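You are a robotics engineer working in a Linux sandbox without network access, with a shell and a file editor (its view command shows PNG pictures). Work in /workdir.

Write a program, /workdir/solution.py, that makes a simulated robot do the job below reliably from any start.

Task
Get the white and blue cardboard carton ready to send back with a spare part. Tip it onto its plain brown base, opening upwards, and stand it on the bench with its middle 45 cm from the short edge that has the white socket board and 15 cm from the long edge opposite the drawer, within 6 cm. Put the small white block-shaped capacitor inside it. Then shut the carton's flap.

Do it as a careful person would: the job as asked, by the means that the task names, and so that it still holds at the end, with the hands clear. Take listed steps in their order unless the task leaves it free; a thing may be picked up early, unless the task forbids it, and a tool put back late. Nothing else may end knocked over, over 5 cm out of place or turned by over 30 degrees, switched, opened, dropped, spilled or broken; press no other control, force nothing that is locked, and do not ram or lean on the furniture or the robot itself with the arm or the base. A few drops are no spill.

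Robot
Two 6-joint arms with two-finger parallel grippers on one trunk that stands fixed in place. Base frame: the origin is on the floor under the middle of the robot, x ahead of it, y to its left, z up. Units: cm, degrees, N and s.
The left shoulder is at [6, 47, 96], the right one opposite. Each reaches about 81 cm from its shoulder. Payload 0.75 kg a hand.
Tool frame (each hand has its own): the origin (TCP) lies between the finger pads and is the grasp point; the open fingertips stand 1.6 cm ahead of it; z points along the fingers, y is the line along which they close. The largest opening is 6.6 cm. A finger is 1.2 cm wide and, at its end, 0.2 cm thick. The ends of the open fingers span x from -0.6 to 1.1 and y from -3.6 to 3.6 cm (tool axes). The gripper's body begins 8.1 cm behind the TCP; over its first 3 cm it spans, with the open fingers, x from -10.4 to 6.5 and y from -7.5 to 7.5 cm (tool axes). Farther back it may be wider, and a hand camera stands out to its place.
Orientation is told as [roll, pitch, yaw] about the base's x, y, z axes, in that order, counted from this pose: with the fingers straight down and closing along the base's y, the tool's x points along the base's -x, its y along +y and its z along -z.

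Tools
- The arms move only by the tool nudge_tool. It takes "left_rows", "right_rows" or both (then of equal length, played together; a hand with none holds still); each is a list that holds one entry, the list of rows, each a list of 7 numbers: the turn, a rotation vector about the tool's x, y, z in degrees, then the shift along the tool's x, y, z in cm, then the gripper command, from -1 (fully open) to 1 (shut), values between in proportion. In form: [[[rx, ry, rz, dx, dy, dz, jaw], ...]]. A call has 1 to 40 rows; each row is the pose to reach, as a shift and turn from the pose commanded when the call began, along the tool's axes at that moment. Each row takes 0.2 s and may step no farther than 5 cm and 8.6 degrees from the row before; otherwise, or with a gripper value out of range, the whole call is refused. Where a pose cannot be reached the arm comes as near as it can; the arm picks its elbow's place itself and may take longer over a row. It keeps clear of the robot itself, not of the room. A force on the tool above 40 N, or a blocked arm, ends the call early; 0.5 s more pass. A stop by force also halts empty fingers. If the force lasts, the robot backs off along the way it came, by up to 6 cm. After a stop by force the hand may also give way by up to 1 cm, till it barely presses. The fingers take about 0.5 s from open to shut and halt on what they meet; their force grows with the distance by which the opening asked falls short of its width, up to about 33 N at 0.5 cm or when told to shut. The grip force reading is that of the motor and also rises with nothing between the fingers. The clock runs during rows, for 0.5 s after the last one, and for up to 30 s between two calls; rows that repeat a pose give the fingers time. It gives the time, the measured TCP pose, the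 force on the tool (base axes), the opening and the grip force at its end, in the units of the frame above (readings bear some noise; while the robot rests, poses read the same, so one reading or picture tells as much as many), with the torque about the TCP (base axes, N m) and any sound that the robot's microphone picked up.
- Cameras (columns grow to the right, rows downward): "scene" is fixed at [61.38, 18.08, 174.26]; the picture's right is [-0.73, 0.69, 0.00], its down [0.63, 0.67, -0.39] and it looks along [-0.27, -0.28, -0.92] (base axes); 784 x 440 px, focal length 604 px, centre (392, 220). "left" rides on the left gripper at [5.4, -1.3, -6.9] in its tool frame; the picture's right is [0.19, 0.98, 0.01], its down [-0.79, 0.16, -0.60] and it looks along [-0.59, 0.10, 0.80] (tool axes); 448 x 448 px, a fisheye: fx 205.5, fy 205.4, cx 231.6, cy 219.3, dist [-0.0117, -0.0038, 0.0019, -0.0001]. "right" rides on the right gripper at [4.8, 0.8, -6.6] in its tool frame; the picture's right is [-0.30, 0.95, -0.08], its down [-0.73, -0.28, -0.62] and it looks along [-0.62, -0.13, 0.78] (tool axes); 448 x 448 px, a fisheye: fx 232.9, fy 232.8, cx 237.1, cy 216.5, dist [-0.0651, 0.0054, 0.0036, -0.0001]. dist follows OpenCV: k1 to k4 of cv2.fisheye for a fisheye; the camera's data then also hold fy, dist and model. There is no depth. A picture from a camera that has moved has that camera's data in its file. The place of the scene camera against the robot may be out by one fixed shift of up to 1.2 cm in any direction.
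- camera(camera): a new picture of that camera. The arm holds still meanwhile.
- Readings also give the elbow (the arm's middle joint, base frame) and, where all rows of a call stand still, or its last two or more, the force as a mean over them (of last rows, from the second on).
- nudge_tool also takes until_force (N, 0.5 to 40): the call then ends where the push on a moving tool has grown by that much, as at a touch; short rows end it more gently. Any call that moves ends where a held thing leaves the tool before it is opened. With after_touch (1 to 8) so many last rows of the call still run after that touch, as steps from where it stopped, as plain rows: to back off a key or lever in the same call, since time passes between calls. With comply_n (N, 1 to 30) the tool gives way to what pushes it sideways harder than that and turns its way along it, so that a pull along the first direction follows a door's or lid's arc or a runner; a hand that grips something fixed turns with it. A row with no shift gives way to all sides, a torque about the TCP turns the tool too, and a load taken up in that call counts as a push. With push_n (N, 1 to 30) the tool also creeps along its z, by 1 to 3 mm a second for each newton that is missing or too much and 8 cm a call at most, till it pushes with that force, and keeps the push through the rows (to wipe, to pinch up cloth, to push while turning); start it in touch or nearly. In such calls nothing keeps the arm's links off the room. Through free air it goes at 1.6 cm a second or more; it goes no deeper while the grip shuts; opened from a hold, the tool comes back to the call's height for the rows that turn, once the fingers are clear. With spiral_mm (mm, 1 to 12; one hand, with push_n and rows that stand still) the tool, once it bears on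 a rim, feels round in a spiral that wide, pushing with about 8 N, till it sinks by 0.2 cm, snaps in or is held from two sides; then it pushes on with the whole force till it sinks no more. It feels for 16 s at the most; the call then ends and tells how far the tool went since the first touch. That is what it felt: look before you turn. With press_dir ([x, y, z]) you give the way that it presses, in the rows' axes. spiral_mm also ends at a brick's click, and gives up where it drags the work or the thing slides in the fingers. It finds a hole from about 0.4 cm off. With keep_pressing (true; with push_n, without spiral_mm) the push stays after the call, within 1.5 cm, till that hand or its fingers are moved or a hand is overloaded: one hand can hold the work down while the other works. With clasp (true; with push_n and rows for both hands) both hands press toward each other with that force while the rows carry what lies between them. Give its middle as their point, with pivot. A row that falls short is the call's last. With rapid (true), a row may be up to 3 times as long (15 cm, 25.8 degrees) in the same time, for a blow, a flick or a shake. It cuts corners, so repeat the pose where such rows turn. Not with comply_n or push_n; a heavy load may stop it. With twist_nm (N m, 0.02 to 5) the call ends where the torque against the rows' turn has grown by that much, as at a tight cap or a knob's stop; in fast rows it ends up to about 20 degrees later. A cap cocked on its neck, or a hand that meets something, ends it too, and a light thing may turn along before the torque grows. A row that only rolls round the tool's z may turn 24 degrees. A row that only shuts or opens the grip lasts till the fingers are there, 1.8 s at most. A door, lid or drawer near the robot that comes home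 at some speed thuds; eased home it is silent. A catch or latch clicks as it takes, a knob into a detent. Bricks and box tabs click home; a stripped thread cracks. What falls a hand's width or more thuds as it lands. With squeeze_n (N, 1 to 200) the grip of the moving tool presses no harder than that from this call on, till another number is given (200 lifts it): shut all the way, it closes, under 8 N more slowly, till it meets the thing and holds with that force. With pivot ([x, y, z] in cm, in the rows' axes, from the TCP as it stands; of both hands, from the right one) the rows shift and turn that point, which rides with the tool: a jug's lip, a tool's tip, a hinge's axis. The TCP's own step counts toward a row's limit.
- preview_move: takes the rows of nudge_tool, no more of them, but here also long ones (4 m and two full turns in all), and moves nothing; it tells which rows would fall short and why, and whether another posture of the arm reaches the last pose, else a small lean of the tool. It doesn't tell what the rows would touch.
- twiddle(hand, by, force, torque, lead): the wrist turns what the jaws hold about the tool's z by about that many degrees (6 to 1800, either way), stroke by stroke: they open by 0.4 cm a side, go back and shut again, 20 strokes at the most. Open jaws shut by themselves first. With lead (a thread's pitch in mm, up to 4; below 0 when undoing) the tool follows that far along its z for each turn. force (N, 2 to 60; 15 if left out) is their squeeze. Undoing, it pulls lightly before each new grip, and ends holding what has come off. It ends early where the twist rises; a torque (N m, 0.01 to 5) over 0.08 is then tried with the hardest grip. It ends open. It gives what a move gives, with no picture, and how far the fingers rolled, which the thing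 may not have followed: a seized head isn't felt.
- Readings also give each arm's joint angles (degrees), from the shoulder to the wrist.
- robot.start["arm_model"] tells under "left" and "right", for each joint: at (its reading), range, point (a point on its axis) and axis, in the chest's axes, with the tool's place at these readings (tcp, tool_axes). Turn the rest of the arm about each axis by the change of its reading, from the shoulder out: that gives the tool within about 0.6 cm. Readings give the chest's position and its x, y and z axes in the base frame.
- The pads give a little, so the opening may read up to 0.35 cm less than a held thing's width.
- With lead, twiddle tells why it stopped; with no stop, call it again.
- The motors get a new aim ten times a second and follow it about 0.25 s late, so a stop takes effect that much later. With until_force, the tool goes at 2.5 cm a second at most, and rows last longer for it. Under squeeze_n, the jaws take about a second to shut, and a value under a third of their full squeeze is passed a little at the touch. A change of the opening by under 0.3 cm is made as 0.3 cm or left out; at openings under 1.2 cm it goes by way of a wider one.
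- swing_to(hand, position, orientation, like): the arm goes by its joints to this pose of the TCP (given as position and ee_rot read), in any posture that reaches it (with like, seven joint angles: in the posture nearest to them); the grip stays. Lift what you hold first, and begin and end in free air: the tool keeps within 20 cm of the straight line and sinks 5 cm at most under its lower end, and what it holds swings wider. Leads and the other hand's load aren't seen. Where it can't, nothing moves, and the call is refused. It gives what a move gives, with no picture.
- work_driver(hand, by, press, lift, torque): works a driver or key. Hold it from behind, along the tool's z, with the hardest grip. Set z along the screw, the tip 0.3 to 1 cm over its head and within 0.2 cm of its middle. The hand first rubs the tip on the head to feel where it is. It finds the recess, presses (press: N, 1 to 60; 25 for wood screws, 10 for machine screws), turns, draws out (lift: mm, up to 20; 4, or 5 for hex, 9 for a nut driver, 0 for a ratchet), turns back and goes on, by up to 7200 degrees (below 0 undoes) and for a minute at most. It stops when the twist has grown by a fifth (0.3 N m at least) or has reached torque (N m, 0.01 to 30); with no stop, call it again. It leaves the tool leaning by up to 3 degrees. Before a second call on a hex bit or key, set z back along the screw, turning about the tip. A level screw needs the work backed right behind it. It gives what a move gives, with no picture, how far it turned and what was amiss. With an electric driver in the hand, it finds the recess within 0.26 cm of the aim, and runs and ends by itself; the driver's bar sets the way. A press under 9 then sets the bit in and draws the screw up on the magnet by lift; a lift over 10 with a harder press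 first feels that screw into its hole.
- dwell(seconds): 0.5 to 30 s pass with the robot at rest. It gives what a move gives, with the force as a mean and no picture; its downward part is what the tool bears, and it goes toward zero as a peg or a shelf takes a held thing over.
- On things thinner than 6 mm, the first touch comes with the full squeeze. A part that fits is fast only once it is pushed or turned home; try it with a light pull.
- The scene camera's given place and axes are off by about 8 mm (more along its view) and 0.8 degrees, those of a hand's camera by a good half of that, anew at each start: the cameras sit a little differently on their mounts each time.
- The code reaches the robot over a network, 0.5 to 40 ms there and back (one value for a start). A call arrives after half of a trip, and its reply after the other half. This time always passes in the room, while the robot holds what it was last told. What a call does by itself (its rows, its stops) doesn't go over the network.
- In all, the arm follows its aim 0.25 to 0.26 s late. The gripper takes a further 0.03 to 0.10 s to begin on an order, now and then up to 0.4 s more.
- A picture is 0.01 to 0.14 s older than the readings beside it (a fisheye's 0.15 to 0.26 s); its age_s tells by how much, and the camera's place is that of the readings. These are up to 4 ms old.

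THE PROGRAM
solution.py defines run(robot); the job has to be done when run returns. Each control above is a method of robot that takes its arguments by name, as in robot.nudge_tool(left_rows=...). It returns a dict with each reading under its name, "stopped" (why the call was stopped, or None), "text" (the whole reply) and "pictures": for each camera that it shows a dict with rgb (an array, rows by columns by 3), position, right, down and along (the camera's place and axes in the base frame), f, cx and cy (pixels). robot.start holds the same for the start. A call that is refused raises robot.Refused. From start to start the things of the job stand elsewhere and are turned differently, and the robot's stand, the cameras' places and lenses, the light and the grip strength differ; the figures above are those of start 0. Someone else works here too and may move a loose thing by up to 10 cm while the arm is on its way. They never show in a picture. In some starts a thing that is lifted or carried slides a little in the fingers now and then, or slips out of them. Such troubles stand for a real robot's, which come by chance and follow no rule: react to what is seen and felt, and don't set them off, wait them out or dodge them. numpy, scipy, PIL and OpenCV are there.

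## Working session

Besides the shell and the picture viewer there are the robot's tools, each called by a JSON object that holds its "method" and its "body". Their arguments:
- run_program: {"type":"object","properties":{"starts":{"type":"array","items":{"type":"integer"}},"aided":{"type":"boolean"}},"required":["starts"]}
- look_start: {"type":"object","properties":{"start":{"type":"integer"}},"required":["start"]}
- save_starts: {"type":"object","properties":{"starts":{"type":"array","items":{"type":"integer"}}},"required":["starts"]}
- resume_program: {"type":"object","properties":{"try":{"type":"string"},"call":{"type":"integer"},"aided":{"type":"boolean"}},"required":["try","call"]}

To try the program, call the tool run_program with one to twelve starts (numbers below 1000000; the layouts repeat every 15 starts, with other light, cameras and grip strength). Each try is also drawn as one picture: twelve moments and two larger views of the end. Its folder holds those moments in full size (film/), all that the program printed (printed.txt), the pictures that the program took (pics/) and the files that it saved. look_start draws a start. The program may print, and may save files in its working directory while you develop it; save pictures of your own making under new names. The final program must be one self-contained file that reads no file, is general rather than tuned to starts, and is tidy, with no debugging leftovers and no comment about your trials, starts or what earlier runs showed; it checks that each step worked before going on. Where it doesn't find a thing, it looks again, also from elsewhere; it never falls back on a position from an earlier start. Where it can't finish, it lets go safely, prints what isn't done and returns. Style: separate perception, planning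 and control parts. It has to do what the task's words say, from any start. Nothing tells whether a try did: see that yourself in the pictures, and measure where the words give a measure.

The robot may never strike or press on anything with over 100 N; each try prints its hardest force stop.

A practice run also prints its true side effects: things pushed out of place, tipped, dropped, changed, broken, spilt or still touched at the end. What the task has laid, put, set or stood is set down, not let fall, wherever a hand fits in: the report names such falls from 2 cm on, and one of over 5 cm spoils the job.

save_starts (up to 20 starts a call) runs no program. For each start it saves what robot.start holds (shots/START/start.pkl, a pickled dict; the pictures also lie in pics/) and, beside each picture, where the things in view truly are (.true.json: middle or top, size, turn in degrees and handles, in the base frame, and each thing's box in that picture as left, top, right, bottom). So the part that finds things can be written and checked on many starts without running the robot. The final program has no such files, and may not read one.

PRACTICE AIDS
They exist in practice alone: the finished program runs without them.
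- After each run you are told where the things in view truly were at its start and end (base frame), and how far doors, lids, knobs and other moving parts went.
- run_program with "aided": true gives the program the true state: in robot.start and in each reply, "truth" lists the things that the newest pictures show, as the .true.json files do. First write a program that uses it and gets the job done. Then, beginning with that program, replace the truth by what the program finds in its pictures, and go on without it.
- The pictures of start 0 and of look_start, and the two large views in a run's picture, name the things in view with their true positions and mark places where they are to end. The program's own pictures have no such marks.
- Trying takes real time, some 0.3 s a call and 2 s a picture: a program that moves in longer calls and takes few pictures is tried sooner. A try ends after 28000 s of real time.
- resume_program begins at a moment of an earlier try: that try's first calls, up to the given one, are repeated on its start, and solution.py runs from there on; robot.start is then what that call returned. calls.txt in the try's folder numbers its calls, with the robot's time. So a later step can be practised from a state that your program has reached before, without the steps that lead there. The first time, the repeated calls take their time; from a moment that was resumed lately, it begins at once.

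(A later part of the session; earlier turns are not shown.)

```bash
cd /workdir && cat src/b_carton.py src/c_bench.py
```

```text
# ======================================================================================
# Perception: pictures
# ======================================================================================

def camera_pose(picture):
    pose = shift(picture["position"])
    axes = np.column_stack([picture["right"], picture["down"], picture["along"]])
    pose[:3, :3] = Rotation.from_matrix(axes).as_matrix()
    return pose


def blurred(image, sigma):
    return cv2.GaussianBlur(image.astype(np.float32), (0, 0), sigma)


def sample(image, pixels, outside=0.0):
    """The image's values at an array (rows, columns, 2) of pixel positions."""
    pixels = np.clip(pixels, -1e4, 1e4).astype(np.float32)
    return cv2.remap(image, pixels[..., 0], pixels[..., 1], cv2.INTER_LINEAR, borderValue=outside)


class View:
    """A picture with its lens and pose. Colours are scaled so that the bench top is about (1, 1, 1);
    `focus` is a point on it, if one is known."""

    FISHEYE_FIELD = 64.0

    def __init__(self, picture, focus=None, pose=None):
        self.pose = camera_pose(picture) if pose is None else pose
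        self.focal = np.array([picture["f"], picture.get("fy", picture["f"])], float)
        self.middle = np.array([picture["cx"], picture["cy"]], float) - 0.5
        self.distortion = np.array(picture["dist"], float) if picture.get("model") == "fisheye" else None
        self.coarseness = 1.0 if self.distortion is None else 2.5     # close-ups show the model's flaws larger
        rgb = np.asarray(picture["rgb"], np.float32)
        self.blind = np.zeros(rgb.shape[:2], np.float32)
        if self.distortion is not None:
            self.hide(lambda rays: angle_between(rays, self.pose[:3, 2]) > self.FISHEYE_FIELD)
        nearby = True if focus is None else norm(self.on_level(self.pixel_grid(1), focus[2]) - focus) < 25
        self.clipped = (rgb.max(2) > 251).astype(np.float32)
        self.colour = rgb / self._bench_colour(rgb, nearby)
        self.paint = self._paint_likelihoods()

    @staticmethod
    def _bench_colour(rgb, nearby):
        smooth = blurred(rgb, 1.5)
        darkest, brightest = smooth.min(2), smooth.max(2)
        bright = (darkest > 0.6 * np.percentile(darkest, 98)) & (darkest > 0.6 * brightest)
        if (bright & nearby).sum() > 1000:
            bright &= nearby
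        if not bright.any():
            return np.full(3, 200.0, np.float32)
        grain = blurred(np.abs(rgb - smooth).mean(2), 3.0)
        speckled = bright & (grain >= np.percentile(grain[bright], 40))
        unclipped = speckled & (rgb.max(2) < 250)
        tint = np.median(unit(rgb[unclipped if unclipped.sum() > 300 else speckled] + 1.0), 0)
        return (tint / tint.mean() * np.median(smooth[speckled].mean(1))).astype(np.float32)

    def _paint_likelihoods(self):
        red, green, blue = cv2.split(blurred(self.colour, 0.6))
        brightest = np.maximum(np.maximum(red, green), blue)
        darkest = np.minimum(np.minimum(red, green), blue)
        teal = ramp((np.minimum(green, blue) - red) / (brightest + 0.03), 0.22, 0.36)
        teal *= ramp(green / (blue + 0.01), 0.6, 0.75)
        brown = ramp((red - blue) / (brightest + 0.03), 0.2, 0.38)
        white = np.maximum(ramp(darkest, 0.9, 1.15), self.clipped) * ramp(darkest / (brightest + 0.01), 0.6, 0.75)
        return np.dstack([1 - teal, teal, white, brown]).astype(np.float32)

    def _mask(self, test):
        return cv2.resize(test(self.rays(self.pixel_grid(4))).astype(np.float32), self.blind.shape[::-1])

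    def hide(self, test):
        self.blind = np.maximum(self.blind, self._mask(test))

    def hide_behind(self, centres, radii, doubt):
        """Marks as blind what the robot covers; it fills these balls, give or take `doubt`."""
        offsets = centres - self.eye
        apart = norm(offsets) > radii + doubt
        offsets, radii = offsets[apart], radii[apart]

        def covered(margin):
            graze = np.sqrt(norm(offsets) ** 2 - np.maximum(radii + margin, 0) ** 2)
            return self._mask(lambda rays: (rays @ offsets.T > graze).any(-1))

        dark = (blurred(self.colour, 1.0).max(2) < 0.6) & (self.paint[..., TEAL] < 0.5)
        dark = cv2.dilate(dark.astype(np.float32), np.ones((7, 7), np.uint8))
        self.blind = np.maximum.reduce([self.blind, covered(-doubt), covered(doubt) * dark])

    @property
    def eye(self):
        return origin(self.pose)

    def pixel_grid(self, step):
        height, width = self.blind.shape
        return np.dstack(np.meshgrid(np.arange((step - 1) / 2, width, step), np.arange((step - 1) / 2, height, step)))

    def _stretch(self, angle):
        return 1 + sum(k * angle ** (2 * power + 2) for power, k in enumerate(self.distortion))

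    def project(self, points, pose=None):
        pose = self.pose if pose is None else pose
        local = (points - origin(pose)) @ pose[:3, :3]
        if self.distortion is None:
            return self.middle + self.focal * local[..., :2] / np.maximum(local[..., 2:], 1e-3)
        angle = np.minimum(np.arctan2(norm(local[..., :2]), local[..., 2]), 1.6)
        return self.middle + self.focal * unit(local[..., :2]) * (angle * self._stretch(angle))[..., None]

    def rays(self, pixels):
        flat = (pixels - self.middle) / self.focal
        radius = norm(flat)
        angle = np.arctan(radius)
        if self.distortion is not None:
            for _ in range(8):
                angle = np.minimum(radius / self._stretch(angle), 1.6)
        local = np.concatenate([unit(flat) * np.sin(angle)[..., None], np.cos(angle)[..., None]], -1)
        return local @ self.pose[:3, :3].T

    def on_level(self, pixels, height):
        """Where the pixels' rays meet the level plane at this height."""
        rays = self.rays(pixels)
        return self.eye + rays * (height - self.eye[2]) / np.minimum(rays[..., 2:], -1e-3)


# ======================================================================================
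# Perception: the carton
# ======================================================================================

def _edge_samples(spacing=0.6):
    """Points along the outline of each panel, the outline's direction there, and who rides on the flap."""
    points, directions, on_flap = [], [], []
    for panel in PANELS:
        size = panel.high - panel.low
        for along, across in product(np.flatnonzero(size), repeat=2):
            if along != across:
                count = max(2, round(size[along] / spacing))
                for step, far in product(range(count), (0, 1)):
                    point = panel.low.copy()
                    point[along] += size[along] * (step + 0.5) / count
                    point[across] += size[across] * far
                    points.append(point)
                    directions.append(np.eye(3)[along])
                    on_flap.append(panel.on_flap)
    _, distinct = np.unique(np.round(np.column_stack([points, on_flap]), 2), axis=0, return_index=True)
    return np.array(points)[distinct], np.array(directions)[distinct], np.array(on_flap)[distinct]


EDGE_POINTS, EDGE_DIRECTIONS, EDGE_ON_FLAP = _edge_samples()
EDGE_NEIGHBOURS = ((norm(EDGE_POINTS[:, None] - EDGE_POINTS) < 2.0) & (EDGE_ON_FLAP[:, None] == EDGE_ON_FLAP)
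                   & (norm(np.cross(EDGE_POINTS[:, None] - EDGE_POINTS, EDGE_DIRECTIONS)) < 0.01))


def edge_points(carton, ahead=0.0):
    points = EDGE_POINTS + ahead * EDGE_DIRECTIONS
    return np.where(EDGE_ON_FLAP[:, None], apply(carton.flap_pose, points), apply(carton.pose, points))


EdgeMatch = namedtuple("EdgeMatch", "index pixel normal weight")


def match_edges(view, carton, window):
    """For the carton's visible edge points, the best fitting picture edge within `window` pixels."""
    points = edge_points(carton)
    pixel = view.project(points)
    tangent = unit(view.project(edge_points(carton, 0.05)) - pixel)
    normal = tangent[:, ::-1] * (1, -1)
    rays = np.stack([unit(points - view.eye), view.rays(pixel - 2 * normal), view.rays(pixel + 2 * normal)])
    face, depth = carton.trace(view.eye, rays)
    usable = (depth[0] > norm(points - view.eye) - 0.2) & (face[1] != face[2])
    index = np.flatnonzero(usable & (sample(view.blind, pixel[None], 1.0)[0] < 0.1))
    pixel, tangent, normal = pixel[index], tangent[index], normal[index]
    if not len(index):
        return EdgeMatch(index, pixel, normal, np.zeros(0))

    steps = np.arange(-window - 2, window + 2.1, 0.5)
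    line = pixel[:, None] + steps[:, None] * normal[:, None]
    colour, paint = (np.mean([sample(image, line + side * tangent[:, None]) for side in (-1.5, 0, 1.5)], 0)
                     for image in (view.colour, view.paint))
    contrast = norm(colour[:, 5:-3] - colour[:, 3:-5]) / (norm(colour).mean(1, keepdims=True) + 0.15)
    strength = contrast / (contrast + 0.08) * (sample(view.blind, line[:, 4:-4], 1.0) < 0.1)
    rows = np.arange(len(index))
    before, after = PAINTS[face[1, index]], PAINTS[face[2, index]]
    lightness = colour.min(2)
    white = ramp(lightness / (lightness.max(1, keepdims=True) + 0.01), 0.8, 0.95)
    paint[..., WHITE] = paint[..., OTHER] * (0.3 + 0.7 * white)
    paint[..., BROWN] = paint[..., OTHER] * (0.4 + 0.6 * paint[..., BROWN])
    paint[..., OTHER] *= 1 - 0.6 * white * ((before == WHITE) | (after == WHITE))[:, None]
    strength *= paint[rows, :-8, before] * paint[rows, 8:, after]
    is_peak = contrast >= ndimage.maximum_filter1d(contrast, 5, axis=1)
    # Neighbours along one edge vouch for each other, which speckles and print cannot do.
    neighbours = EDGE_NEIGHBOURS[np.ix_(index, index)]
    backing = neighbours @ ndimage.maximum_filter1d(strength, 3, axis=1) / neighbours.sum(1, keepdims=True)
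    score = is_peak * strength * backing * np.exp(-(steps[4:-4] / window) ** 2)
    best = np.clip(score.argmax(1), 2, score.shape[1] - 3)
    near = best[:, None] + np.arange(-2, 3)
    share = contrast[rows[:, None], near] ** 2 + 1e-9
    offset = (share * steps[4:-4][near]).sum(1) / share.sum(1)
    distinct = np.where((before == TEAL) != (after == TEAL), 1.0, 0.6 if window < 6 else 0.15)
    return EdgeMatch(index, pixel + offset[:, None] * normal, normal, score[rows, best] * distinct)


def fit_carton(carton, views, prior, windows, tool=None):
    """Fits the carton's pose and flap angle to the edges in the views.

    `prior(carton, tool)` gives further residuals, in standard deviations. With a tool pose, the last
    view rides on that tool, whose pose is fitted too. Returns the carton and the tool pose.
    """
    count = 7 if tool is None else 13
    mount = None if tool is None else inverse(tool) @ views[-1].pose

    def varied(change):
        moved = Carton(nudged(carton.pose, change[:3], change[3:6]), carton.flap + change[6])
        return moved, None if tool is None else nudged(tool, change[7:10], change[10:])

    def residuals(change):
        moved, moved_tool = varied(change)
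        points = edge_points(moved)
        parts = []
        for view, match in zip(views, matches):
            pose = moved_tool @ mount if tool is not None and view is views[-1] else view.pose
            parts.append(((view.project(points[match.index], pose) - match.pixel) * match.normal).sum(1))
        return np.concatenate(parts + [prior(moved, moved_tool)])

    for window in windows:
        matches = [match_edges(view, carton, window * view.coarseness) for view in views]
        weight = np.concatenate([match.weight for match in matches])
        noise = np.concatenate([np.full(len(match.index), view.coarseness) for match, view in zip(matches, views)])
        base = residuals(np.zeros(count))
        slope = np.column_stack([(residuals(0.01 * axis) - base) / 0.01 for axis in np.eye(count)])
        change, trust = np.zeros(count), np.ones(len(base))
        for spread in (1.0, 0.5, 0.3, 0.25):
            error = (base + slope @ change)[:len(weight)] / noise
            trust[:len(weight)] = weight / (1 + (error / (spread * window)) ** 2) / (1.1 * noise) ** 2
            change = -np.linalg.solve((slope.T * trust) @ slope + 0.02 * np.eye(count), (slope.T * trust) @ base)
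        carton, tool = varied(change)
        carton = replace(carton, flap=float(np.clip(carton.flap, -1.0, 152.0)))
        if tool is not None:
            views[-1].pose = tool @ mount
    return carton, tool


def resting_residuals(carton, bench_height, height_doubt=0.15):
    """How far the carton is from touching the bench and from lying flat; it may lean on something."""
    upward = carton.pose[2, :3]
    lean = np.degrees(np.delete(upward, np.argmax(np.abs(upward))))
    body, flap = carton.corners[:8, 2].min(), carton.corners[8:, 2].min()
    give = np.clip(0.9 * norm(lean), 0.7, 8.0) if carton.flap > 30 else 0.3     # a shut carton hardly shows a lean
    return np.r_[lean / give, (min(body, flap) - bench_height) / height_doubt,
                 max(body - flap, 0.0) / 0.3]


def paint_evidence(view, pixels):
    """Per pixel and paint, how much the pixel speaks for a face of that paint."""
    _, teal, white, brown = cv2.split(sample(view.paint, pixels))
    evidence = np.dstack([0 * teal, 1.8 * teal - 0.8, 0.45 * white - 0.2 - 0.5 * teal - 0.2 * brown,
                          0.9 * brown - 0.5 - 0.5 * teal])
    return evidence * (1 - sample(view.blind, pixels, 1.0)[..., None])


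def paint_layers(carton, eye, rays):
    """Per ray and paint, 1 where the carton shows that paint."""
    return np.eye(4, dtype=np.float32)[PAINTS[carton.trace(eye, rays)[0]]]


def best_slide(evidence, layers):
    """The score of the best place of the layers within the larger evidence, and its shift from the middle."""
    scores = cv2.matchTemplate(evidence[..., 1:], layers[..., 1:], cv2.TM_CCORR)
    _, score, _, at = cv2.minMaxLoc(scores)
    return score, np.array(at) - (np.array(scores.shape[::-1]) - 1) / 2


def agreement(view, carton):
    """How well (0 to 1) the teal in and round the carton is where it should be, and the share of the
    carton's visible edges that is in sight."""
    points = edge_points(carton)
    points = points[carton.trace(view.eye, unit(points - view.eye))[1] > norm(points - view.eye) - 0.2]
    outline = view.project(points)
    in_sight = np.mean(sample(view.blind, outline[None], 1.0) < 0.1)
    if in_sight == 0:
        return 0.0, 0.0
    low, high = (np.maximum(end, 0).astype(int) for end in (outline.min(0) - 8, outline.max(0) + 8))
    pixels = view.pixel_grid(1)[low[1]:high[1], low[0]:high[0]]
    clear = sample(view.blind, pixels, 1.0) < 0.1
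    paints = np.where(clear, PAINTS[carton.trace(view.eye, view.rays(pixels))[0]], OTHER)
    expected, white = paints == TEAL, paints == WHITE
    seen = clear & (sample(view.paint, pixels)[..., TEAL] > 0.4)
    if (seen & white).sum() < 0.2 * white.sum():        # no more than lettering
        seen &= ~white
    wrong = (expected & ~ndimage.binary_dilation(seen)).sum() + (seen & ~ndimage.binary_dilation(expected)).sum()
    return 1 - wrong / max(expected.sum() + seen.sum() + 0.1 * white.sum(), 1), in_sight


def turn_onto_carton(view, carton):
    """The small turn about the camera's eye that best lays the expected carton over the seen one."""
    step, play = 4, 12
    pixels = view.pixel_grid(step)
    evidence = np.pad(paint_evidence(view, pixels), ((play, play), (play, play), (0, 0)))
    layers = paint_layers(carton, view.eye, view.rays(pixels))
    shown = (layers[..., OTHER] == 0) & (sample(view.blind, pixels, 1.0) < 0.1)
    if not shown.any():
        return np.eye(4)
    expected = pixels[shown].mean(0)
    seen = expected + step * best_slide(evidence, layers)[1]
    return shift(view.eye) @ turn(np.degrees(np.cross(view.rays(seen), view.rays(expected)))) @ shift(-view.eye)


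# The ways in which the carton can rest (the third with its flap on something),
# each with a weight for how readily it does.
RESTS = ((np.eye(4), 1.0), (turn(Y, -90), 1.0), (turn(Y, -78), 1.0),
         (turn(Y, 90), 0.85), (turn(X, 90), 0.85), (turn(X, -90), 0.85))


def find_carton(view, bench_height, height_doubt=0.15):
    """Searches a whole picture for the carton, however it rests. None if it is not there."""
    teal = view.paint[..., TEAL] * (1 - view.blind) > 0.8
    count, labels, _, middles = cv2.connectedComponentsWithStats(
        cv2.dilate(teal.astype(np.uint8), np.ones((7, 7), np.uint8)))
    mass = ndimage.sum_labels(teal, labels, np.arange(1, count))
    for blob in np.argsort(-mass)[:3]:
        seed = view.on_level(middles[1 + blob], bench_height + 5.0)
        carton = _carton_near(view, seed, bench_height, height_doubt)
        match, in_sight = agreement(view, carton)
        if match > 0.6 and in_sight > 0.5:
            return carton
    return None


def _carton_near(view, seed, bench_height, height_doubt):
    def level_grid(cell, reach):
        steps = np.arange(-reach, reach + 1) * cell
        return seed + steps[None, :, None] * X + steps[:, None, None] * Y

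    cell, reach, play = 0.8, 22, 13
    evidence = paint_evidence(view, view.project(level_grid(cell, reach + play)))
    rays = unit(level_grid(cell, reach) - view.eye)
    guesses = []
    for (rest, weight), yaw in product(RESTS, range(0, 360, 12)):
        pose = turn(Z, yaw) @ rest
        pose = shift([*seed[:2], bench_height + np.abs(pose[2, :3]) @ CARTON_HALF]) @ pose
        options = []
        for flap in (0, 30, 60, 75, 90, 105, 120, 145):
            if Carton(pose, flap).corners[:, 2].min() > bench_height - 0.5:
                score, slide = best_slide(evidence, paint_layers(Carton(pose, flap), view.eye, rays))
                options.append((score * weight, weight, Carton(shift([*slide * cell, 0]) @ pose, flap)))
        guesses.append(max(options, key=lambda option: option[0]))
    guesses.sort(key=lambda guess: -guess[0])

    grid = level_grid(0.3, 75)
    evidence, rays = paint_evidence(view, view.project(grid)), unit(grid - view.eye)
    pixels_per_cm = view.focal[0] / norm(seed - view.eye) / view.coarseness
    windows = np.maximum(np.array([2.0, 1.6, 1.2, 1.0, 0.8, 0.6, 0.4]) * pixels_per_cm, 2.0)

    def refined(weight, carton):
        carton, _ = fit_carton(carton, [view], lambda c, _: resting_residuals(c, bench_height, height_doubt), windows)
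        score = ((evidence * paint_layers(carton, view.eye, rays)).sum()
                 + 4 * match_edges(view, carton, 2.0).weight.sum())
        return weight * score, weight, carton

    best = max((refined(*guess[1:]) for guess in guesses[:8]), key=lambda result: result[0])
    for sign, (axis, flap) in product((-1, 1), ((X + Z, 0), (Y, 0), (Y, 12), (0 * Y, 12))):
        trial = Carton(best[2].pose @ turn(axis, 7 * sign), max(best[2].flap + sign * flap, 0))
        best = max(best, refined(best[1], trial), key=lambda result: result[0])
    return best[2]


# ======================================================================================
# Perception: the bench and what stands on it
# ======================================================================================

def plan_grid(frame, low, high, cell, height=0.0):
    """Points (rows along y, columns along x) of a level rectangle of a frame."""
    xs, ys = (np.arange(low[axis], high[axis] + cell / 2, cell) for axis in (0, 1))
    local = xs[None, :, None] * X + ys[:, None, None] * Y + height * Z
    return local @ frame[:3, :3].T + origin(frame)


def tints(colour):
    """Lightness, warmth (red over blue) and greenness of scaled colours."""
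    red, green, blue = np.moveaxis(colour, -1, 0)
    lightness = (red + green + blue) / 3
    return lightness, (red - blue) / (lightness + 0.05), (green - (red + blue) / 2) / (lightness + 0.05)


def disc(radius):
    return cv2.getStructuringElement(cv2.MORPH_ELLIPSE, (2 * radius + 1, 2 * radius + 1))


def opened(mask, radius):
    return cv2.morphologyEx(mask.astype(np.uint8), cv2.MORPH_OPEN, disc(radius)) > 0


def closed(mask, radius):
    return cv2.morphologyEx(mask.astype(np.uint8), cv2.MORPH_CLOSE, disc(radius)) > 0


def grown(mask, radius):
    return cv2.dilate(mask.astype(np.uint8), disc(radius)) > 0


def bare_top(view):
    """Per pixel, how much it looks like the bench's pale grey top."""
    lightness, warmth, greenness = tints(blurred(view.colour, 0.8))
    grey = np.maximum(ramp(np.hypot(warmth, 1.5 * greenness), 0.2, 0.1), view.clipped * (view.colour.min(2) > 0.9))
    return (ramp(lightness, 0.45, 0.7) * grey).astype(np.float32)


def hidden(view, carton, points):
    """Whether points lie outside the picture or behind the robot or the carton."""
    return (sample(view.blind, view.project(points), 1.0) > 0.1) | (carton.trace(view.eye, unit(points - view.eye))[0] >= 0)


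def steeply_seen(view, points):
    return unit(view.eye - points)[..., 2] > 0.5


def find_bench(views, near):
    """The bench's frame: origin at the corner from which the goal is measured, x along the front edge,
    y along the socket board's edge. `near` is a point on its top. Later views fill the gaps in earlier
    ones. None if no corner is in sight."""
    cell = 0.5
    grid = plan_grid(shift(near), (-60, -60), (60, 60), cell)
    bare, in_sight = np.zeros(grid.shape[:2], np.float32), np.zeros(grid.shape[:2], bool)
    for view in views:
        pixels = view.project(grid)
        fresh = ~in_sight & (sample(view.blind, pixels, 1.0) < 0.1) & steeply_seen(view, grid)
        bare[fresh] = sample(bare_top(view), pixels)[fresh]
        in_sight |= fresh
    in_sight = ~grown(~in_sight, 3) & (norm(grid - near) < 58)
    patches, count = ndimage.label(closed(opened(blurred(bare, 1.0) > 0.5, 2), 4))
    if not count:
        return None
    nearness = ndimage.sum_labels(norm(grid - near) < 30, patches, np.arange(1, count + 1))
    top = patches == 1 + nearness.argmax()
    border = top & grown(~top, 1)
    spread, rim = grid[border], grid[border & in_sight]

    def edge(heading):
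        """The top's outermost straight edge with this inward direction: its offset and the rim points on it."""
        inward = turn(Z, heading)[:3, 0]
        outermost = (spread @ inward).min()
        return max(((offset, rim[np.abs(rim @ inward - offset) < 0.6]) for offset in outermost + np.arange(0.3, 5, 0.5)),
                   key=lambda option: len(option[1]))

    edges = [edge(heading) for heading in range(360)]
    length = np.array([len(points) for _, points in edges]) * cell
    first = np.argmax(length.reshape(4, 90).sum(0))
    corners = []
    for heading in range(first, 360, 90):
        second = (heading + 90) % 360
        if min(length[heading], length[second]) > 8:
            frame = turn(Z, heading) @ shift([edges[heading][0], edges[second][0], near[2]])
            corners.append(_sharpen_corner(views, frame))
    return min(corners, default=None,
               key=lambda frame: norm(origin(frame) - near) - 200 * socket_board_share(views, frame))


def _sharpen_corner(views, frame):
    """Fits the frame's two axes to the steps in lightness along the bench's edges."""
    for window in (1.5, 0.8):
        rows, offsets, weights = [], [], []
        for view, axis in product(views, (0, 1)):
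            along, across = np.arange(1.0, 60.0, 0.5), np.arange(-window - 1, window + 1.01, 0.1)
            points = origin(frame) + along[:, None, None] * frame[:3, axis] + across[:, None] * frame[:3, 1 - axis]
            pixels = view.project(points)
            top = sample(bare_top(view), pixels)
            step = np.gradient(blurred(tints(sample(view.colour, pixels))[0] + top, 1.5), axis=1)[:, 10:-10]
            good = (top[:, -8:].mean(1) - top[:, :8].mean(1) > 0.6) & (sample(view.blind, pixels, 1.0).max(1) < 0.1)
            rows += [(axis, 1 - axis, (1 - 2 * axis) * np.radians(length)) for length in along[good]]
            offsets += list(across[10:-10][step.argmax(1)][good])
            weights += [view.coarseness ** -4] * good.sum()
        if len(rows) < 20:
            break
        rows, offsets, trust = np.array(rows), np.array(offsets), np.array(weights)
        for _ in range(5):
            change = np.linalg.solve((rows.T * trust) @ rows + 0.01 * np.eye(3), (rows.T * trust) @ offsets)
            trust = weights / (1 + ((rows @ change - offsets) / 0.15) ** 2)
        frame = frame @ shift([change[0], change[1], 0]) @ turn(Z, change[2])
    return frame


def socket_board_share(views, frame):
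    """How much of the strip along the frame's y edge shows the socket board's smooth cream white."""
    strip = plan_grid(frame, (3, 15), (9, 65), 0.5, 3.0)
    board = False
    for view in views:
        lightness, warmth, greenness = tints(sample(view.colour, view.project(strip)))
        board |= opened((lightness > 0.8) & (warmth > 0.06) & (warmth < 0.3) & (greenness > -0.04), 3)
    return board.mean()


class Clutter:
    """What stands on the bench besides the carton, as distances in the bench's plane."""

    LOW, HIGH, CELL = np.array([-25.0, -25.0]), np.array([95.0, 70.0]), 0.4
    CUP_RADIUS, CUP_HEIGHT = 4.5, 9.2
    SMALL_HEIGHT, LARGE_HEIGHT = 2.2, 5.5

    def __init__(self, bench):
        self.bench = bench
        self.grid = plan_grid(bench, self.LOW, self.HIGH, self.CELL, 1.0)
        self.local = plan_grid(np.eye(4), self.LOW, self.HIGH, self.CELL)
        self.on_top = self.local[..., :2].min(2) > 0.8
        self.taken = np.zeros(self.on_top.shape, bool)
        self.unseen = self.on_top.copy()
        self.cup = None
        self.distances = {}
        self._measure()

    def update(self, view, carton):
        pixels = view.project(self.grid)
        seen = self.on_top & ~grown(hidden(view, carton, self.grid), 2) & steeply_seen(view, self.grid)
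        lightness, warmth, greenness = tints(blurred(sample(view.colour, pixels), 1.0))
        glare = blurred(sample(view.clipped, pixels), 1.5) > 0.5
        coloured = np.hypot(warmth, 1.6 * greenness) > np.where(glare | (lightness < 0.8), 0.22, 0.11)
        stained = (warmth > 0) & (warmth < 0.4) & (np.abs(greenness) < 0.045)     # or the capacitor
        taken = opened(closed(seen & coloured & ~stained, 3), 1)
        seen &= taken | ~glare
        self.taken[seen] = taken[seen]
        self.unseen &= ~seen
        self._find_cup(view, carton)
        self._measure()

    def _find_cup(self, view, carton):
        grid = self.grid + (self.CUP_HEIGHT - 1.0) * Z
        pixels = view.project(grid)
        lightness, warmth, greenness = tints(blurred(sample(view.colour, pixels), 1.0))
        pink = (warmth > 0.08) & (warmth < 0.6) & (greenness < -0.2 * warmth) & (lightness > 0.2)
        unknown = hidden(view, carton, grid)
        kernel = disc(round(self.CUP_RADIUS / self.CELL)).astype(np.float32)
        score = cv2.filter2D(np.where(unknown, 0.3, pink * np.minimum(0.6 + lightness, 1.3)).astype(np.float32),
                             -1, kernel / kernel.sum())
        score *= (self.local[..., :2].min(2) > 2) & (norm(self.local - GOAL) < 50) & (self.local[..., 1] < 35)
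        if score.max() > 0.6 and (view.distortion is None or self.cup is None):
            self.cup = self.local[np.unravel_index(score.argmax(), score.shape)][:2]

    def _measure(self):
        taken = ndimage.binary_fill_holes(self.taken)
        if self.cup is not None:
            taken &= norm(self.local[..., :2] - self.cup) > self.CUP_RADIUS + 3.5
        patches, count = ndimage.label(opened(taken, 1))
        areas = np.bincount(patches.ravel(), minlength=count + 1) * self.CELL ** 2
        large = (patches > 0) & (areas[patches] > 75)
        for name, mask in (("small", patches > 0), ("large", large), ("unseen", self.unseen)):
            signed = ndimage.distance_transform_edt(~mask) - ndimage.distance_transform_edt(mask)
            self.distances[name] = self.CELL * signed if mask.any() else np.full(mask.shape, 99.0)

    def plan_distance(self, name, points):
        """Distance, seen from above, of points from the small things, the large things or unseen ground."""
        index = np.rint((apply(inverse(self.bench), points)[..., :2] - self.LOW) / self.CELL).astype(int)
        rows, columns = self.taken.shape
        return self.distances[name][np.clip(index[..., 1], 0, rows - 1), np.clip(index[..., 0], 0, columns - 1)]

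    def distance(self, points):
        """Distance of points from the things on the bench."""
        local = apply(inverse(self.bench), points)
        nearest = np.minimum(np.maximum(self.plan_distance("small", points), local[..., 2] - self.SMALL_HEIGHT),
                             np.maximum(self.plan_distance("large", points), local[..., 2] - self.LARGE_HEIGHT))
        if self.cup is not None:
            radius = self.CUP_RADIUS - ramp(local[..., 2], self.CUP_HEIGHT, 0.0)
            nearest = np.minimum(nearest, np.maximum(norm(local[..., :2] - self.cup) - radius,
                                                     local[..., 2] - self.CUP_HEIGHT))
        return nearest
```

```bash
cd /workdir && cat src/d_capacitor.py src/e_plan.py
```

```text
# ======================================================================================
# Perception: the capacitor
# ======================================================================================

INK_CELL, INK_REACH = 0.04, 60


def _label_ink():
    """The print on the capacitor's top as an image, with rows along its y and columns along its x."""
    ink = np.zeros((2 * INK_REACH + 1,) * 2, np.float32)
    for word, left, right, middle in (("2.5", -1.3, -0.06, 0.5), ("uF", 0.21, 1.3, 0.5),
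                                      ("440", -1.18, 0.35, -0.5), ("V", 0.6, 1.18, -0.5)):
        sheet = cv2.putText(np.zeros((100, 200), np.uint8), word, (20, 70), cv2.FONT_HERSHEY_SIMPLEX, 2, 1, 9)
        x, y, width, height = cv2.boundingRect(sheet)
        x0, x1, y0, y1 = (round(at / INK_CELL) + INK_REACH for at in (left, right, middle - 0.31, middle + 0.31))
        ink[y0:y1 + 1, x0:x1 + 1] = cv2.resize(sheet[y:y + height, x:x + width][::-1].astype(np.float32),
                                               (x1 + 1 - x0, y1 + 1 - y0), interpolation=cv2.INTER_AREA)
    return ink


LABEL_INK = _label_ink()
Sighting = namedtuple("Sighting", "score pose legible")


def cream_likelihood(colour, cell):
    """Per cell of a plan, how much it looks like the capacitor's warm white, print included."""
    lightness, warmth, _ = tints(colour)
    on_top = (lightness > 0.6) & (np.abs(warmth) < 0.2)
    warmth = blurred(warmth, 1.0) - (np.median(warmth[on_top]) if on_top.any() else 0.0)
    unprinted = tints(cv2.morphologyEx(colour, cv2.MORPH_CLOSE, disc(max(round(0.25 / cell), 1))))
    return (ramp(warmth, 0.025, 0.07) * ramp(unprinted[0], 0.4, 0.6) * ramp(unprinted[1], 0.36, 0.27)
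            * ramp(np.abs(unprinted[2]), 0.09, 0.05)).astype(np.float32)


def match_capacitor(view, grid, allowed, yaws, rest):
    """The best sighting of a capacitor whose top lies in the level grid, at a cell that is allowed.
    Its score has a part for the outline and a part for the top face, printed or blank."""
    def mean_over(image, weights):
        return cv2.filter2D(image, -1, (weights / np.abs(weights).sum()).astype(np.float32))

    across, down = grid[0, 1] - grid[0, 0], grid[1, 0] - grid[0, 0]
    cell, height, printed = norm(across), 2 * np.abs(rest[2, :3]) @ CAPACITOR_HALF, rest[2, 2] > 0.5
    steps = np.arange(-round(3.8 / cell), round(3.8 / cell) + 1)
    around = steps[None, :, None] * across + steps[:, None, None] * down
    to_eye = view.eye - grid.mean((0, 1))
    foot = to_eye * (1, 1, 0) * height / (to_eye[2] + height)    # where its underside shows in the grid
    blur = max(0.7 * norm(to_eye) / view.focal[0], 0.8 * cell)
    colour = sample(view.colour, view.project(grid))
    cream, lightness = cream_likelihood(colour, cell), blurred(colour[..., 2], 0.6)
    label = blurred(LABEL_INK, blur / INK_CELL)
    best = Sighting(-np.inf, None, False)
    for yaw in yaws:
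        pose = turn(Z, yaw) @ rest
        local, slant = around @ pose[:3, :3], foot @ pose[:3, :3]
        outside = np.min([box_distance(local - part * slant, -CAPACITOR_HALF, CAPACITOR_HALF) for part in (0, 0.5, 1)], 0)
        outline = mean_over(cream, 1.0 * (outside < 0)) - 1.5 * mean_over(cream, 1.0 * ((outside > blur) & (outside < 1.0)))
        top = box_distance(local, -CAPACITOR_HALF, CAPACITOR_HALF) < -0.15
        mean = mean_over(lightness, 1.0 * top)
        spread = np.sqrt(np.maximum(mean_over(lightness ** 2, 1.0 * top) - mean ** 2, 0))
        if printed:
            ink = sample(label, local[..., :2] / INK_CELL + INK_REACH)
            ink = (ink - ink[top].mean()) * top
            likeness = -mean_over(lightness, ink) * np.abs(ink[top]).mean() / ink[top].std() / np.hypot(spread, 0.02)
            face = ramp(likeness, 0.3, 0.95) * 1.2
        else:
            face = 0.5 * ramp(spread / (mean + 0.01), 0.07, 0.03) * ramp(mean, 0.8, 0.95)
        score = np.where(allowed, outline + face, -1.0)
        at = np.unravel_index(score.argmax(), score.shape)
        if score[at] > best.score:
            best = Sighting(score[at], shift(grid[at] - height / 2 * Z) @ pose, printed and face[at] > 0.5)
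    return best


CAPACITOR_RESTS = (np.eye(4), turn(X, 180), turn(X, 90), turn(Y, 90))
CERTAIN_SCORE = 1.05


def find_capacitor(view, bench, carton, frame, low, high):
    """The best sighting of the capacitor on the bench, within a rectangle of a frame that lies on it."""
    sightings = []
    for rest in CAPACITOR_RESTS:
        grid = plan_grid(frame, low, high, 0.2 if view.distortion is None else 0.14, 2 * np.abs(rest[2, :3]) @ CAPACITOR_HALF)
        allowed = ~grown(hidden(view, carton, grid), 4) & (apply(inverse(bench), grid)[..., :2].min(2) > -1.0)
        sightings.append(match_capacitor(view, grid, allowed, range(0, 360 if rest[2, 2] > 0.5 else 180, 12), rest))
        if sightings[-1].legible and sightings[-1].score > CERTAIN_SCORE:
            break
    return max(sightings, key=lambda sighting: sighting.score)


def gauge_capacitor(view, sighting):
    """Refines a close sighting. How large the capacitor looks tells how far along the line of sight it is."""
    top = origin(sighting.pose) + np.abs(sighting.pose[2, :3]) @ CAPACITOR_HALF * Z
    rest = shift(-origin(sighting.pose)) @ sighting.pose
    options = []
    for rise in np.arange(-2.1, 2.2, 0.3):
        grid = plan_grid(shift(view.on_level(view.project(top), top[2] + rise)), (-4.5, -4.5), (4.5, 4.5), 0.1)
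        option = match_capacitor(view, grid, norm(grid - grid.mean((0, 1))) < 0.7, (-6, -3, 0, 3, 6), rest)
        options.append((option.score - 0.01 * rise ** 2, option))
    return max(options, key=lambda option: option[0])[1]


def pale_area_inside(view, carton):
    """How many square cm of the carton's brown floor are seen covered by something pale."""
    cell = 0.15
    floor = plan_grid(carton.pose, 0.45 - CARTON_HALF, CARTON_HALF - 0.45, cell, 0.2 - CARTON_HALF[2])
    pixels = view.project(floor)
    in_sight = (PAINTS[carton.trace(view.eye, unit(floor - view.eye))[0]] == BROWN) & (sample(view.blind, pixels, 1.0) < 0.1)
    in_sight = ~grown(~in_sight, 4)
    if not in_sight.any():
        return 0.0
    colour = blurred(sample(view.colour, pixels), 1.0)
    blue = colour[..., 2]
    pale = (colour.min(2) > 0.62 * colour.max(2)) & (blue > 1.6 * np.percentile(blue[in_sight], 40))
    return opened(closed(pale & in_sight, 2), 3).sum() * cell ** 2


# ======================================================================================
# Planning
# ======================================================================================
# Each planner tries many ways of doing its step and gives the cheapest. A cost of about 1 stands
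# for one margin that is used up, and a step that costs more than AFFORDABLE is not attempted.

AFFORDABLE = 12.0
WALL_OPENING = 4.0          # between the fingers as they slip over a wall
CARRY_HEIGHT = 3.0
WIDE_FLAP = 115.0           # leaves the hand room inside the carton
HOVER = 9.0                 # the hand's camera takes its first look from this far back
PAD = np.array([0.35, 0.0, 0.8])


@dataclass
class Scene:
    """What is known of the work. The capacitor's pose is None while it is not known to lie on the bench."""
    bench: np.ndarray
    clutter: Clutter
    carton: Carton
    capacitor: np.ndarray = None
    filled: bool = False

    @property
    def height(self):
        return self.bench[2, 3]

    @property
    def goal(self):
        return apply(self.bench, GOAL[None])[0]

    @property
    def focus(self):
        """The point on the bench under the carton."""
        return np.r_[self.carton.centre[:2], self.height]

    @property
    def miss(self):
        return norm(self.focus - self.goal)

    def lowered(self, carton):
        return replace(carton, pose=raised(carton.pose, self.height - carton.corners[..., 2].min(-1)))

    def edge_distance(self, points):
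        return apply(inverse(self.bench), points)[..., :2].min(-1)

    def ground_distance(self, points):
        return np.minimum(np.maximum(points[..., 2] - self.height, -self.edge_distance(points)),
                          box_distance(points, *TRUNK_PLATE) - 1.5)

    def things_distance(self, points):
        nearest = self.clutter.distance(points)
        if self.capacitor is not None:
            local = apply(inverse(self.capacitor), points)
            nearest = np.minimum(nearest, box_distance(local, -CAPACITOR_HALF, CAPACITOR_HALF))
        return nearest

    def distance(self, points):
        return np.minimum.reduce([self.ground_distance(points), self.things_distance(points), self.carton.distance(points)])


def penalty(margin, least, easy):
    """0 for a margin that is easy, 1 for the least that will do, and steeply more below that."""
    shortfall = np.maximum(easy - margin, 0.0) / (easy - least)
    return shortfall ** 2 + 10 * np.maximum(shortfall - 1, 0.0)


def clearance(distance, tool, balls):
    """The least distance between the balls, which ride on the tool, and an obstacle."""
    return (distance(apply(tool, balls[0])) - balls[1]).min(-1)


def behind_fingertips(balls, length):
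    chosen = balls[0][:, 2] < FINGERTIP[2] - length
    return balls[0][chosen], balls[1][chosen]


def strain(model, path):
    """How hard the arm finds it to pass through the tool poses, which run along the last stacked axis."""
    posture, spare = model.solve(model.as_read(path))
    room = np.minimum(posture - model.LOW, model.HIGH - posture)[..., [0, 1, 3, 4, 5]].min(-1)
    cost = penalty(spare, 0.5, 3.5) + penalty(room, 4.0, 16.0) + penalty(posture[..., 4], 12.0, 28.0)
    leap = np.abs(np.diff(posture, axis=-2)).max((-1, -2), initial=0.0)
    return cost.max(-1) + penalty(-leap, -90.0, -45.0)


def crowding(scene, model, path, opening):
    """How near the hand comes to the bench and to the things on it, other than the carton."""
    balls = model.hand_balls(opening)
    ground = clearance(scene.ground_distance, path, behind_fingertips(balls, 5.0))
    return (penalty(ground, 1.0, 3.0) + penalty(clearance(scene.things_distance, path, balls), 0.6, 2.5)).max(-1)


def grazing(model, carton, path):
    """How near a shut hand that pushes with its fingertips comes to the card with the rest of it."""
    centres, radii = behind_fingertips(model.hand_balls(0.0), 2.5)
    leave = 1.5 * ramp(centres[:, 2], -7.0, 0.0)
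    return penalty(clearance(carton.distance, path, (centres, radii - leave)), 0.6, 2.0).max(-1)


def cheapest(cost, count):
    return np.argsort(cost, axis=None)[:count]


def cheapest_of_each(kinds, cost, limit):
    """For each distinct row of `kinds`, the index of its cheapest entry, if that is under the limit."""
    order = np.argsort(cost)
    best = order[np.unique(kinds[order], axis=0, return_index=True)[1]]
    return best[cost[best] <= max(limit, cost.min())]


def best_plan(plans):
    return min(plans, key=lambda plan: plan.cost)


def leaning(about_y, about_x, spin):
    """A tool that points down, spun about its fingers and then leant over."""
    return turn(Y, about_y) @ turn(X, about_x) @ turn(Z, spin) @ POINTING_DOWN


Plan = namedtuple("Plan", "cost model path")        # the path is told in the frame of the thing worked on
Options = namedtuple("Options", "cost paths")


def choose(scene, model, frame, options, opening):
    paths = frame @ options.paths
    cost = options.cost + strain(model, paths) + crowding(scene, model, paths, opening)
    return Plan(cost.min(), model, options.paths[cost.argmin()])


# ---- Swinging the flap with shut fingers ----

def sweep_options(model, start, end):
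    """Paths in the carton's frame: far off, next to the flap, along its arc, and away from it again."""
    side = np.sign(start - end)
    along, pitch, lean, spin, follow = combinations((-5, 0, 5), range(-20, 81, 20), (-55, -40, -20, 0, 20, 40, 55),
                                                    range(0, 360, 45), (0.0, 0.3))
    flaps = np.r_[np.full(5, start), np.linspace(start, end, 7), end]
    gaps = np.r_[np.full(5, 3.0), np.full(7, 0.3), 3.0]
    carton = Carton(np.eye(4), flaps)
    tips = origin(carton.flap_pose @ shift(7.4 * X + side * gaps[:, None] * Z)) + along[:, None, None] * Y
    poses = leaning(pitch[:, None] - follow[:, None] * flaps, lean[:, None], spin[:, None])
    outward, _, normal = carton.flap_pose[0, :3, :3].T
    backward = -poses[:, 0, :3, 2]
    past_the_edge = unit(backward - np.outer(backward @ normal, normal) + 0.3 * outward)
    tips[:, :5] += HOVER * np.linspace([1.0], [0.0], 5) * past_the_edge[:, None]
    paths = shift(tips) @ poses @ shift(-FINGERTIP)
    cost = grazing(model, carton, paths)
    cost += 0.15 * np.abs(along) / 5 + 0.4 * (angle_between(paths[:, -2, :3, 2], -Z) / 60) ** 2
    camera = paths[:, 0] @ model.camera_mount
    cost += 0.6 * ramp(angle_between(camera[:, :3, 2], unit(-origin(camera))), 40.0, 70.0)
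    keep = np.flatnonzero(cost < cost.min() + 2.0)
    return Options(cost[keep], np.delete(paths[keep], [1, 2, 3], axis=1))


def plan_sweep(scene, models, end):
    return best_plan(choose(scene, model, scene.carton.pose, sweep_options(model, scene.carton.flap, end), 0.0)
                     for model in models)


# ---- Taking the capacitor and setting it down in the carton ----

SQUARE_LOAD = shift(PAD) @ POINTING_DOWN
RELEASE = 1.0               # the fingers open by this much to let the capacitor go


def drop_options(model, flap, load=SQUARE_LOAD, opening=2 * CAPACITOR_HALF[1]):
    """Paths in the carton's frame from above the rim down to the floor; `load` is the capacitor's pose in the hand."""
    x, y, pitch, lean, spin, gap = combinations(np.arange(-2, 2.1), np.arange(-3, 3.1), (-10, 0, 10, 18, 26, 34),
                                                (-24, -16, -8, 0, 8, 16, 24), (-40, -20, 0, 20, 40, 140, 160, 180, 200, 220),
                                                (0.2, 1.0))
    balls = model.hand_balls(opening + RELEASE - 0.3)
    corners = apply(load, box_corners(CAPACITOR_HALF))
    poses = shift(x[:, None] * X + y[:, None] * Y) @ leaning(pitch, lean, spin)
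    lowest = apply(poses, np.concatenate([corners, balls[0][:4] + 0.3 * Z]))[..., 2].min(-1)
    poses = raised(poses, -CARTON_HALF[2] + 0.2 + gap - lowest)
    carton = Carton(np.eye(4), flap)
    cost = penalty(clearance(carton.distance, poses, behind_fingertips(balls, 2.5)), 0.3, 1.6)
    cost += 0.4 * gap + 0.01 * (x ** 2 + y ** 2)
    keep = cheapest_of_each(np.column_stack([pitch, lean, spin, np.sign(y)]), cost, 3.0)
    paths = raised(poses[keep, None], np.array([2 * CARTON_HALF[2] + 1.8, 4.0, 0.0]))
    return Options(cost[keep] + penalty(clearance(carton.distance, paths[:, :2], balls), 0.5, 2.0).max(-1), paths)


def plan_drop(scene, model, *held):
    return choose(scene, model, scene.carton.pose, drop_options(model, scene.carton.flap, *held), 3.0)


Pick = namedtuple("Pick", "cost model path opening")


def plan_pick(scene, model, tool=None):
    """A path in the capacitor's frame: far off, just above it, and down with the fingertips on the bench.
    With the pose of a tool that is already near, the path keeps to about its orientation."""
    others = replace(scene, capacitor=None)
    rotation = scene.capacitor[:3, :3]
    upright = np.abs(rotation[2]).argmax()
    long, short = np.delete(np.arange(3), upright)
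    picks = []
    for axis, play, extra in ((short, 3.0, 0.0), (short, 1.8, 0.6), (long, 2.9, 1.2)):
        pitch, lean, spin, skew = combinations(range(-50, 51, 10), range(-24, 25, 6), (0, 180), (-12, 0, 12))
        opening = 2 * CAPACITOR_HALF[axis] + play
        balls = model.hand_balls(opening)
        across = np.degrees(np.arctan2(-rotation[0, axis], rotation[1, axis]))
        poses = shift(origin(scene.capacitor)) @ turn(Z, across + skew) @ leaning(pitch, lean, spin) @ shift(-PAD)
        poses = raised(poses, scene.height - clearance(lambda points: points[..., 2], poses, balls))
        above = raised(poses, 3.5)
        paths = inverse(scene.capacitor) @ np.stack([backed(above, HOVER), above, poses], 1)
        cost = extra + 0.8 * (pitch / 45) ** 2 + (lean / 16) ** 2 + 0.4 * (skew / 12) ** 2
        if tool is not None:
            cost += (norm(difference(tool, poses)[0]) / 18) ** 2
        cost += penalty(clearance(scene.carton.distance, scene.capacitor @ paths, balls), 0.4, 2.5).max(-1)
        picks.append(Pick(*choose(others, model, scene.capacitor, Options(cost, paths), opening), opening))
    return best_plan(picks)


# ---- Carrying the carton by a wall ----

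def wall_grips():
    """Tool poses in the carton's frame as the fingers close on a wall, the same once the carton has
    turned to lie flat against the pads, and a cost for each."""
    grips, holds, costs = [], [], []
    for heading, places in ((-90, (-4.5, -2.2, 0.0, 2.2, 4.5)), (0, (-1.2, 0.0, 1.2, 2.2)), (180, (-2.2, -1.2, 0.0, 1.2))):
        wall = turn(Z, heading)
        along, depth, pitch, spin, tip, twist = combinations(places, (1.9, 2.7), range(-60, 61, 15), (0, 180),
                                                             (-12, 0, 12), (-12, 0, 12))
        pinch = wall @ shift(along[:, None] * X + (np.abs(wall[:3, 1]) @ CARTON_HALF - 0.1) * Y
                             + (CARTON_HALF[2] - depth)[:, None] * Z)
        hand = leaning(pitch, 0.0, spin) @ shift(-PAD)
        grips.append(pinch @ turn(X, tip) @ turn(Z, twist) @ hand)
        holds.append(pinch @ hand)
        costs.append(0.4 * (2.7 - depth) + 0.3 * (pitch / 60) ** 2 + 0.35 * (tip ** 2 + twist ** 2) / 12 ** 2)
    return np.concatenate(grips), np.concatenate(holds), np.concatenate(costs)


def entry_path(grip):
    """The way onto a wall, in the carton's frame: far off, just outside the rim, half way, and there."""
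    outward = unit(Z - grip[..., :3, 2])
    outward = outward / outward[..., 2:]
    outside = shift(5.5 * outward) @ grip
    return np.stack([backed(outside, HOVER), outside, shift(2.7 * outward) @ grip, grip], -3)


def carry_path(scene, carton, target):
    """The carton's poses from just above where it is to just above the target. It turns once it is under way."""
    rotation_vector, offset = (part[..., None, :] for part in difference(carton.pose, target))
    progress = np.linspace(0.0, 1.0, 9)[:, None]
    poses = nudged(carton.pose[..., None, :, :], rotation_vector * ramp(progress, 0.2, 1.0), offset * progress)
    return raised(scene.lowered(Carton(poses, carton.flap)).pose, CARRY_HEIGHT)


def outline(carton):
    return np.concatenate([apply(carton.pose, EDGE_POINTS[~EDGE_ON_FLAP][::4]),
                           apply(carton.flap_pose, EDGE_POINTS[EDGE_ON_FLAP][::4])], -2)


def stand_options(scene, models):
    """Upright poses of the carton about the goal, with what the rest of the job would cost there."""
    spots = [np.zeros(3)] + [radius * turn(Z, heading)[:3, 0] for radius in (2.0, 3.6) for heading in range(0, 360, 45)]
    spot, yaw = combinations(range(len(spots)), range(0, 360, 15))
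    offsets = np.array(spots)[spot.astype(int)]
    poses = scene.bench @ shift(GOAL + offsets + CARTON_HALF[2] * Z) @ turn(Z, yaw)
    floor = apply(poses, np.column_stack(combinations(np.linspace(-1, 1, 5), np.linspace(-1, 1, 7), [-1])) * CARTON_HALF)
    cost = 0.8 * (norm(offsets) / 3.6) ** 2 + penalty(scene.edge_distance(floor).min(-1), 1.0, 4.0)
    cost += 2 * penalty(scene.things_distance(floor).min(-1), 1.0, 4.5)
    cost += 0.5 * ramp(scene.clutter.plan_distance("unseen", floor), 2.0, -2.0).mean(-1)
    if scene.capacitor is not None:
        apart = norm((outline(Carton(poses, WIDE_FLAP)) - origin(scene.capacitor))[..., :2]).min(-1)
        cost += 1.5 * ramp(apart, 10.0, 3.0) ** 2
    filling, shutting = [], []
    for model in reaching(models, scene.goal):
        sweeps = sweep_options(model, WIDE_FLAP, 0.0)
        for costs, options, moments in ((filling, drop_options(model, WIDE_FLAP, SQUARE_LOAD), [2]),
                                        (shutting, sweeps, [1, 5, 8])):
            some = np.argsort(options.cost)[::max(len(options.cost) // 120, 1)]
            paths = poses[:, None, None] @ options.paths[some][:, moments]
            costs.append((options.cost[some] + strain(model, paths)).min(-1))
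    return Options(cost + np.min(filling, 0) + np.min(shutting, 0), poses)


def reaching(models, point):
    """The arms that stand a chance of reaching the point; at least the nearer one."""
    nearest = min(norm(model.shoulder - point) for model in models)
    return [model for model in models if norm(model.shoulder - point) <= max(nearest, 82.0)]


Carry = namedtuple("Carry", "cost model path hold target")


def plan_carry(scene, models):
    stands = stand_options(scene, models)
    stands = Options(stands.cost - stands.cost.min(), stands.paths)
    return best_plan(_plan_carry_with(scene, model, stands) for model in reaching(models, scene.carton.centre))


def _plan_carry_with(scene, model, stands):
    carton = scene.carton
    grips, holds, cost = wall_grips()
    entries = carton.pose @ entry_path(grips)
    pinched = carton.pose @ grips @ inverse(holds)
    jammed = carton.corners[:8, 2].min() - Carton(pinched, carton.flap).corners[:, :8, 2].min(-1)
    cost = cost + strain(model, entries[:, 1:]) + crowding(scene, model, entries, WALL_OPENING) + 0.5 * np.maximum(jammed, 0)
    cost += penalty(clearance(carton.distance, entries, model.hand_balls(WALL_OPENING)), 0.5, 1.8).max(-1)
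    cost += penalty(clearance(carton.distance, carton.pose @ holds, behind_fingertips(model.hand_balls(0.0), 9.0)), 0.5, 1.5)

    grip, stand = combinations(cheapest(cost, 120), cheapest(stands.cost, 200)).astype(int)
    ends = stands.paths[stand, None] @ entry_path(holds)[grip][:, 1::2]
    cost = cost[grip] + stands.cost[stand] + strain(model, ends)
    cost += 0.6 * (norm(difference(carton.pose, stands.paths)[0])[stand] / 120) ** 2
    keep = cheapest(cost, 300)
    grip, stand, cost = grip[keep], stand[keep], cost[keep] + crowding(scene, model, ends[keep], WALL_OPENING)

    carried = carry_path(scene, Carton(pinched[grip], carton.flap), stands.paths[stand])
    tools = carried @ holds[grip, None]
    cost += 0.5 * strain(model, tools) + crowding(scene, model, tools, 0.0)
    cost += ramp(scene.things_distance(outline(Carton(carried[:, 1:], carton.flap))).min(-1), 1.0, -1.0).sum(-1) * 3
    best = cost.argmin()
    return Carry(cost[best], model, entry_path(grips[grip[best]]), holds[grip[best]], stands.paths[stand[best]])


def plan_push(scene, models):
    """A path in the carton's frame that slides it toward the goal: far off, by a wall, and through."""
    miss = apply(inverse(scene.carton.pose), scene.goal[None])[0, :2]
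    axis = np.abs(miss).argmax()
    way = np.sign(miss[axis]) * np.eye(3)[axis]
    poses = leaning(*combinations(range(-60, 61, 15), range(-60, 61, 15), range(0, 360, 45)))
    tips = np.outer(np.array([-2.5, -2.5, -0.4, abs(miss[axis]) - 1.4]) - CARTON_HALF[axis], way)
    paths = shift(tips + np.outer([HOVER, -0.5, -0.5, -0.5], Z)) @ poses[:, None] @ shift(-FINGERTIP)
    carton = Carton(np.eye(4), scene.carton.flap)
    return best_plan(choose(scene, model, scene.carton.pose, Options(grazing(model, carton, paths[:, :3]), paths), 0.0)
                     for model in models)


# ---- Getting from one place to another ----

def plan_look(scene, models, point, distance, slant_cost=1.0):
    """A tool pose from which the hand's camera sees the point, a little ahead of the fingers."""
    heading, slant, spin = combinations(range(0, 360, 20), (5, 15, 25, 35, 45), range(0, 360, 20))
    cameras = backed(shift(point) @ turn(Z, heading) @ leaning(slant, 0.0, spin), distance) @ turn(X, -15.0)
    plans = []
    for model in models:
        tools = cameras @ inverse(model.camera_mount)
        cost = slant_cost * (slant / 45) ** 2 + penalty(clearance(scene.distance, tools, model.hand_balls(FULL_OPENING)), 2.0, 5.0)
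        plans.append(choose(scene, model, np.eye(4), Options(cost, tools[:, None]), FULL_OPENING))
    return best_plan(plans)


def plan_escape(scene, model, tool, opening):
    """The tool pose at the end of a short straight way that takes the hand clear; None if it is clear."""
    hand = model.hand_balls(opening)
    if clearance(scene.distance, tool, hand) > 3.5:
        return None
    directions = np.column_stack(combinations(*[range(-2, 3)] * 3))
    directions = unit(directions[np.abs(directions).max(1) == 2]) @ scene.carton.pose[:3, :3].T
    paths = shift(np.arange(0.7, 12.0, 0.7)[:, None] * directions[:, None]) @ tool
    margin = clearance(scene.distance, paths, hand)
    cost = (np.cumsum(0.03 + penalty(margin, 0.3, 1.5) + 0.1 * strain(model, paths[:, :, None]), 1)
            + 5 * penalty(margin, 2.0, 3.5) - 0.3 * directions[:, 2:])
    return paths[np.unravel_index(cost.argmin(), cost.shape)]


def plan_route(scene, model, posture, end_posture, opening, loaded=False):
    """Postures that lead to the end posture clear of everything. A load is kept low and over the bench."""
    def lifted(base, level, inward):
        tool = model.tool_pose(base)
        tool = raised(tool, max(scene.height + level - tool[2, 3], 0.0))
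        homeward = (model.shoulder - origin(tool)) * (1, 1, 0)
        tool = shift(inward * ramp(norm(homeward), 30.0, 45.0) * unit(homeward)) @ tool
        change = (model.solve(model.within_reach(tool))[0] - base + 180) % 360 - 180
        return np.clip(base + change, model.LOW, model.HIGH - 3)

    def cost(route):
        postures = np.concatenate([np.linspace(a, b, 16) for a, b in zip(route, route[1:])])
        tools = model.as_seen(model.tool_pose(postures))
        centres, radii = model.arm_balls(postures)
        centres, radii = np.concatenate([centres[:, 6:], apply(tools, hand[0])], 1), np.r_[radii[6:], hand[1]]
        rate = 0.02 + penalty((scene.distance(centres) - radii).min(-1), 0.8, 3.0 if loaded else 5.0)
        if loaded:
            rate += 0.005 * (tools[:, 2, 3] - scene.height) + 0.3 * ramp(scene.edge_distance(origin(tools)), 10.0, 0.0)
        return rate[1:] @ norm(np.diff(centres, axis=0)).max(-1)

    hand = model.hand_balls(opening)
    if loaded:
        hand = np.vstack([hand[0], PAD]), np.r_[hand[1], CAPACITOR_HALF[0]]
    levels = (0.0, 6.0, 12.0, 18.0, 26.0, 34.0)
    return min((np.array([posture, lifted(posture, first, inward), lifted(end_posture, second, max(inward, 0.0)), end_posture])
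                for first, second, inward in product(levels, levels, (0.0, -8.0 if loaded else 10.0))
                if abs(first - second) < 13 or min(first, second) == 0), key=cost)[1:]
```

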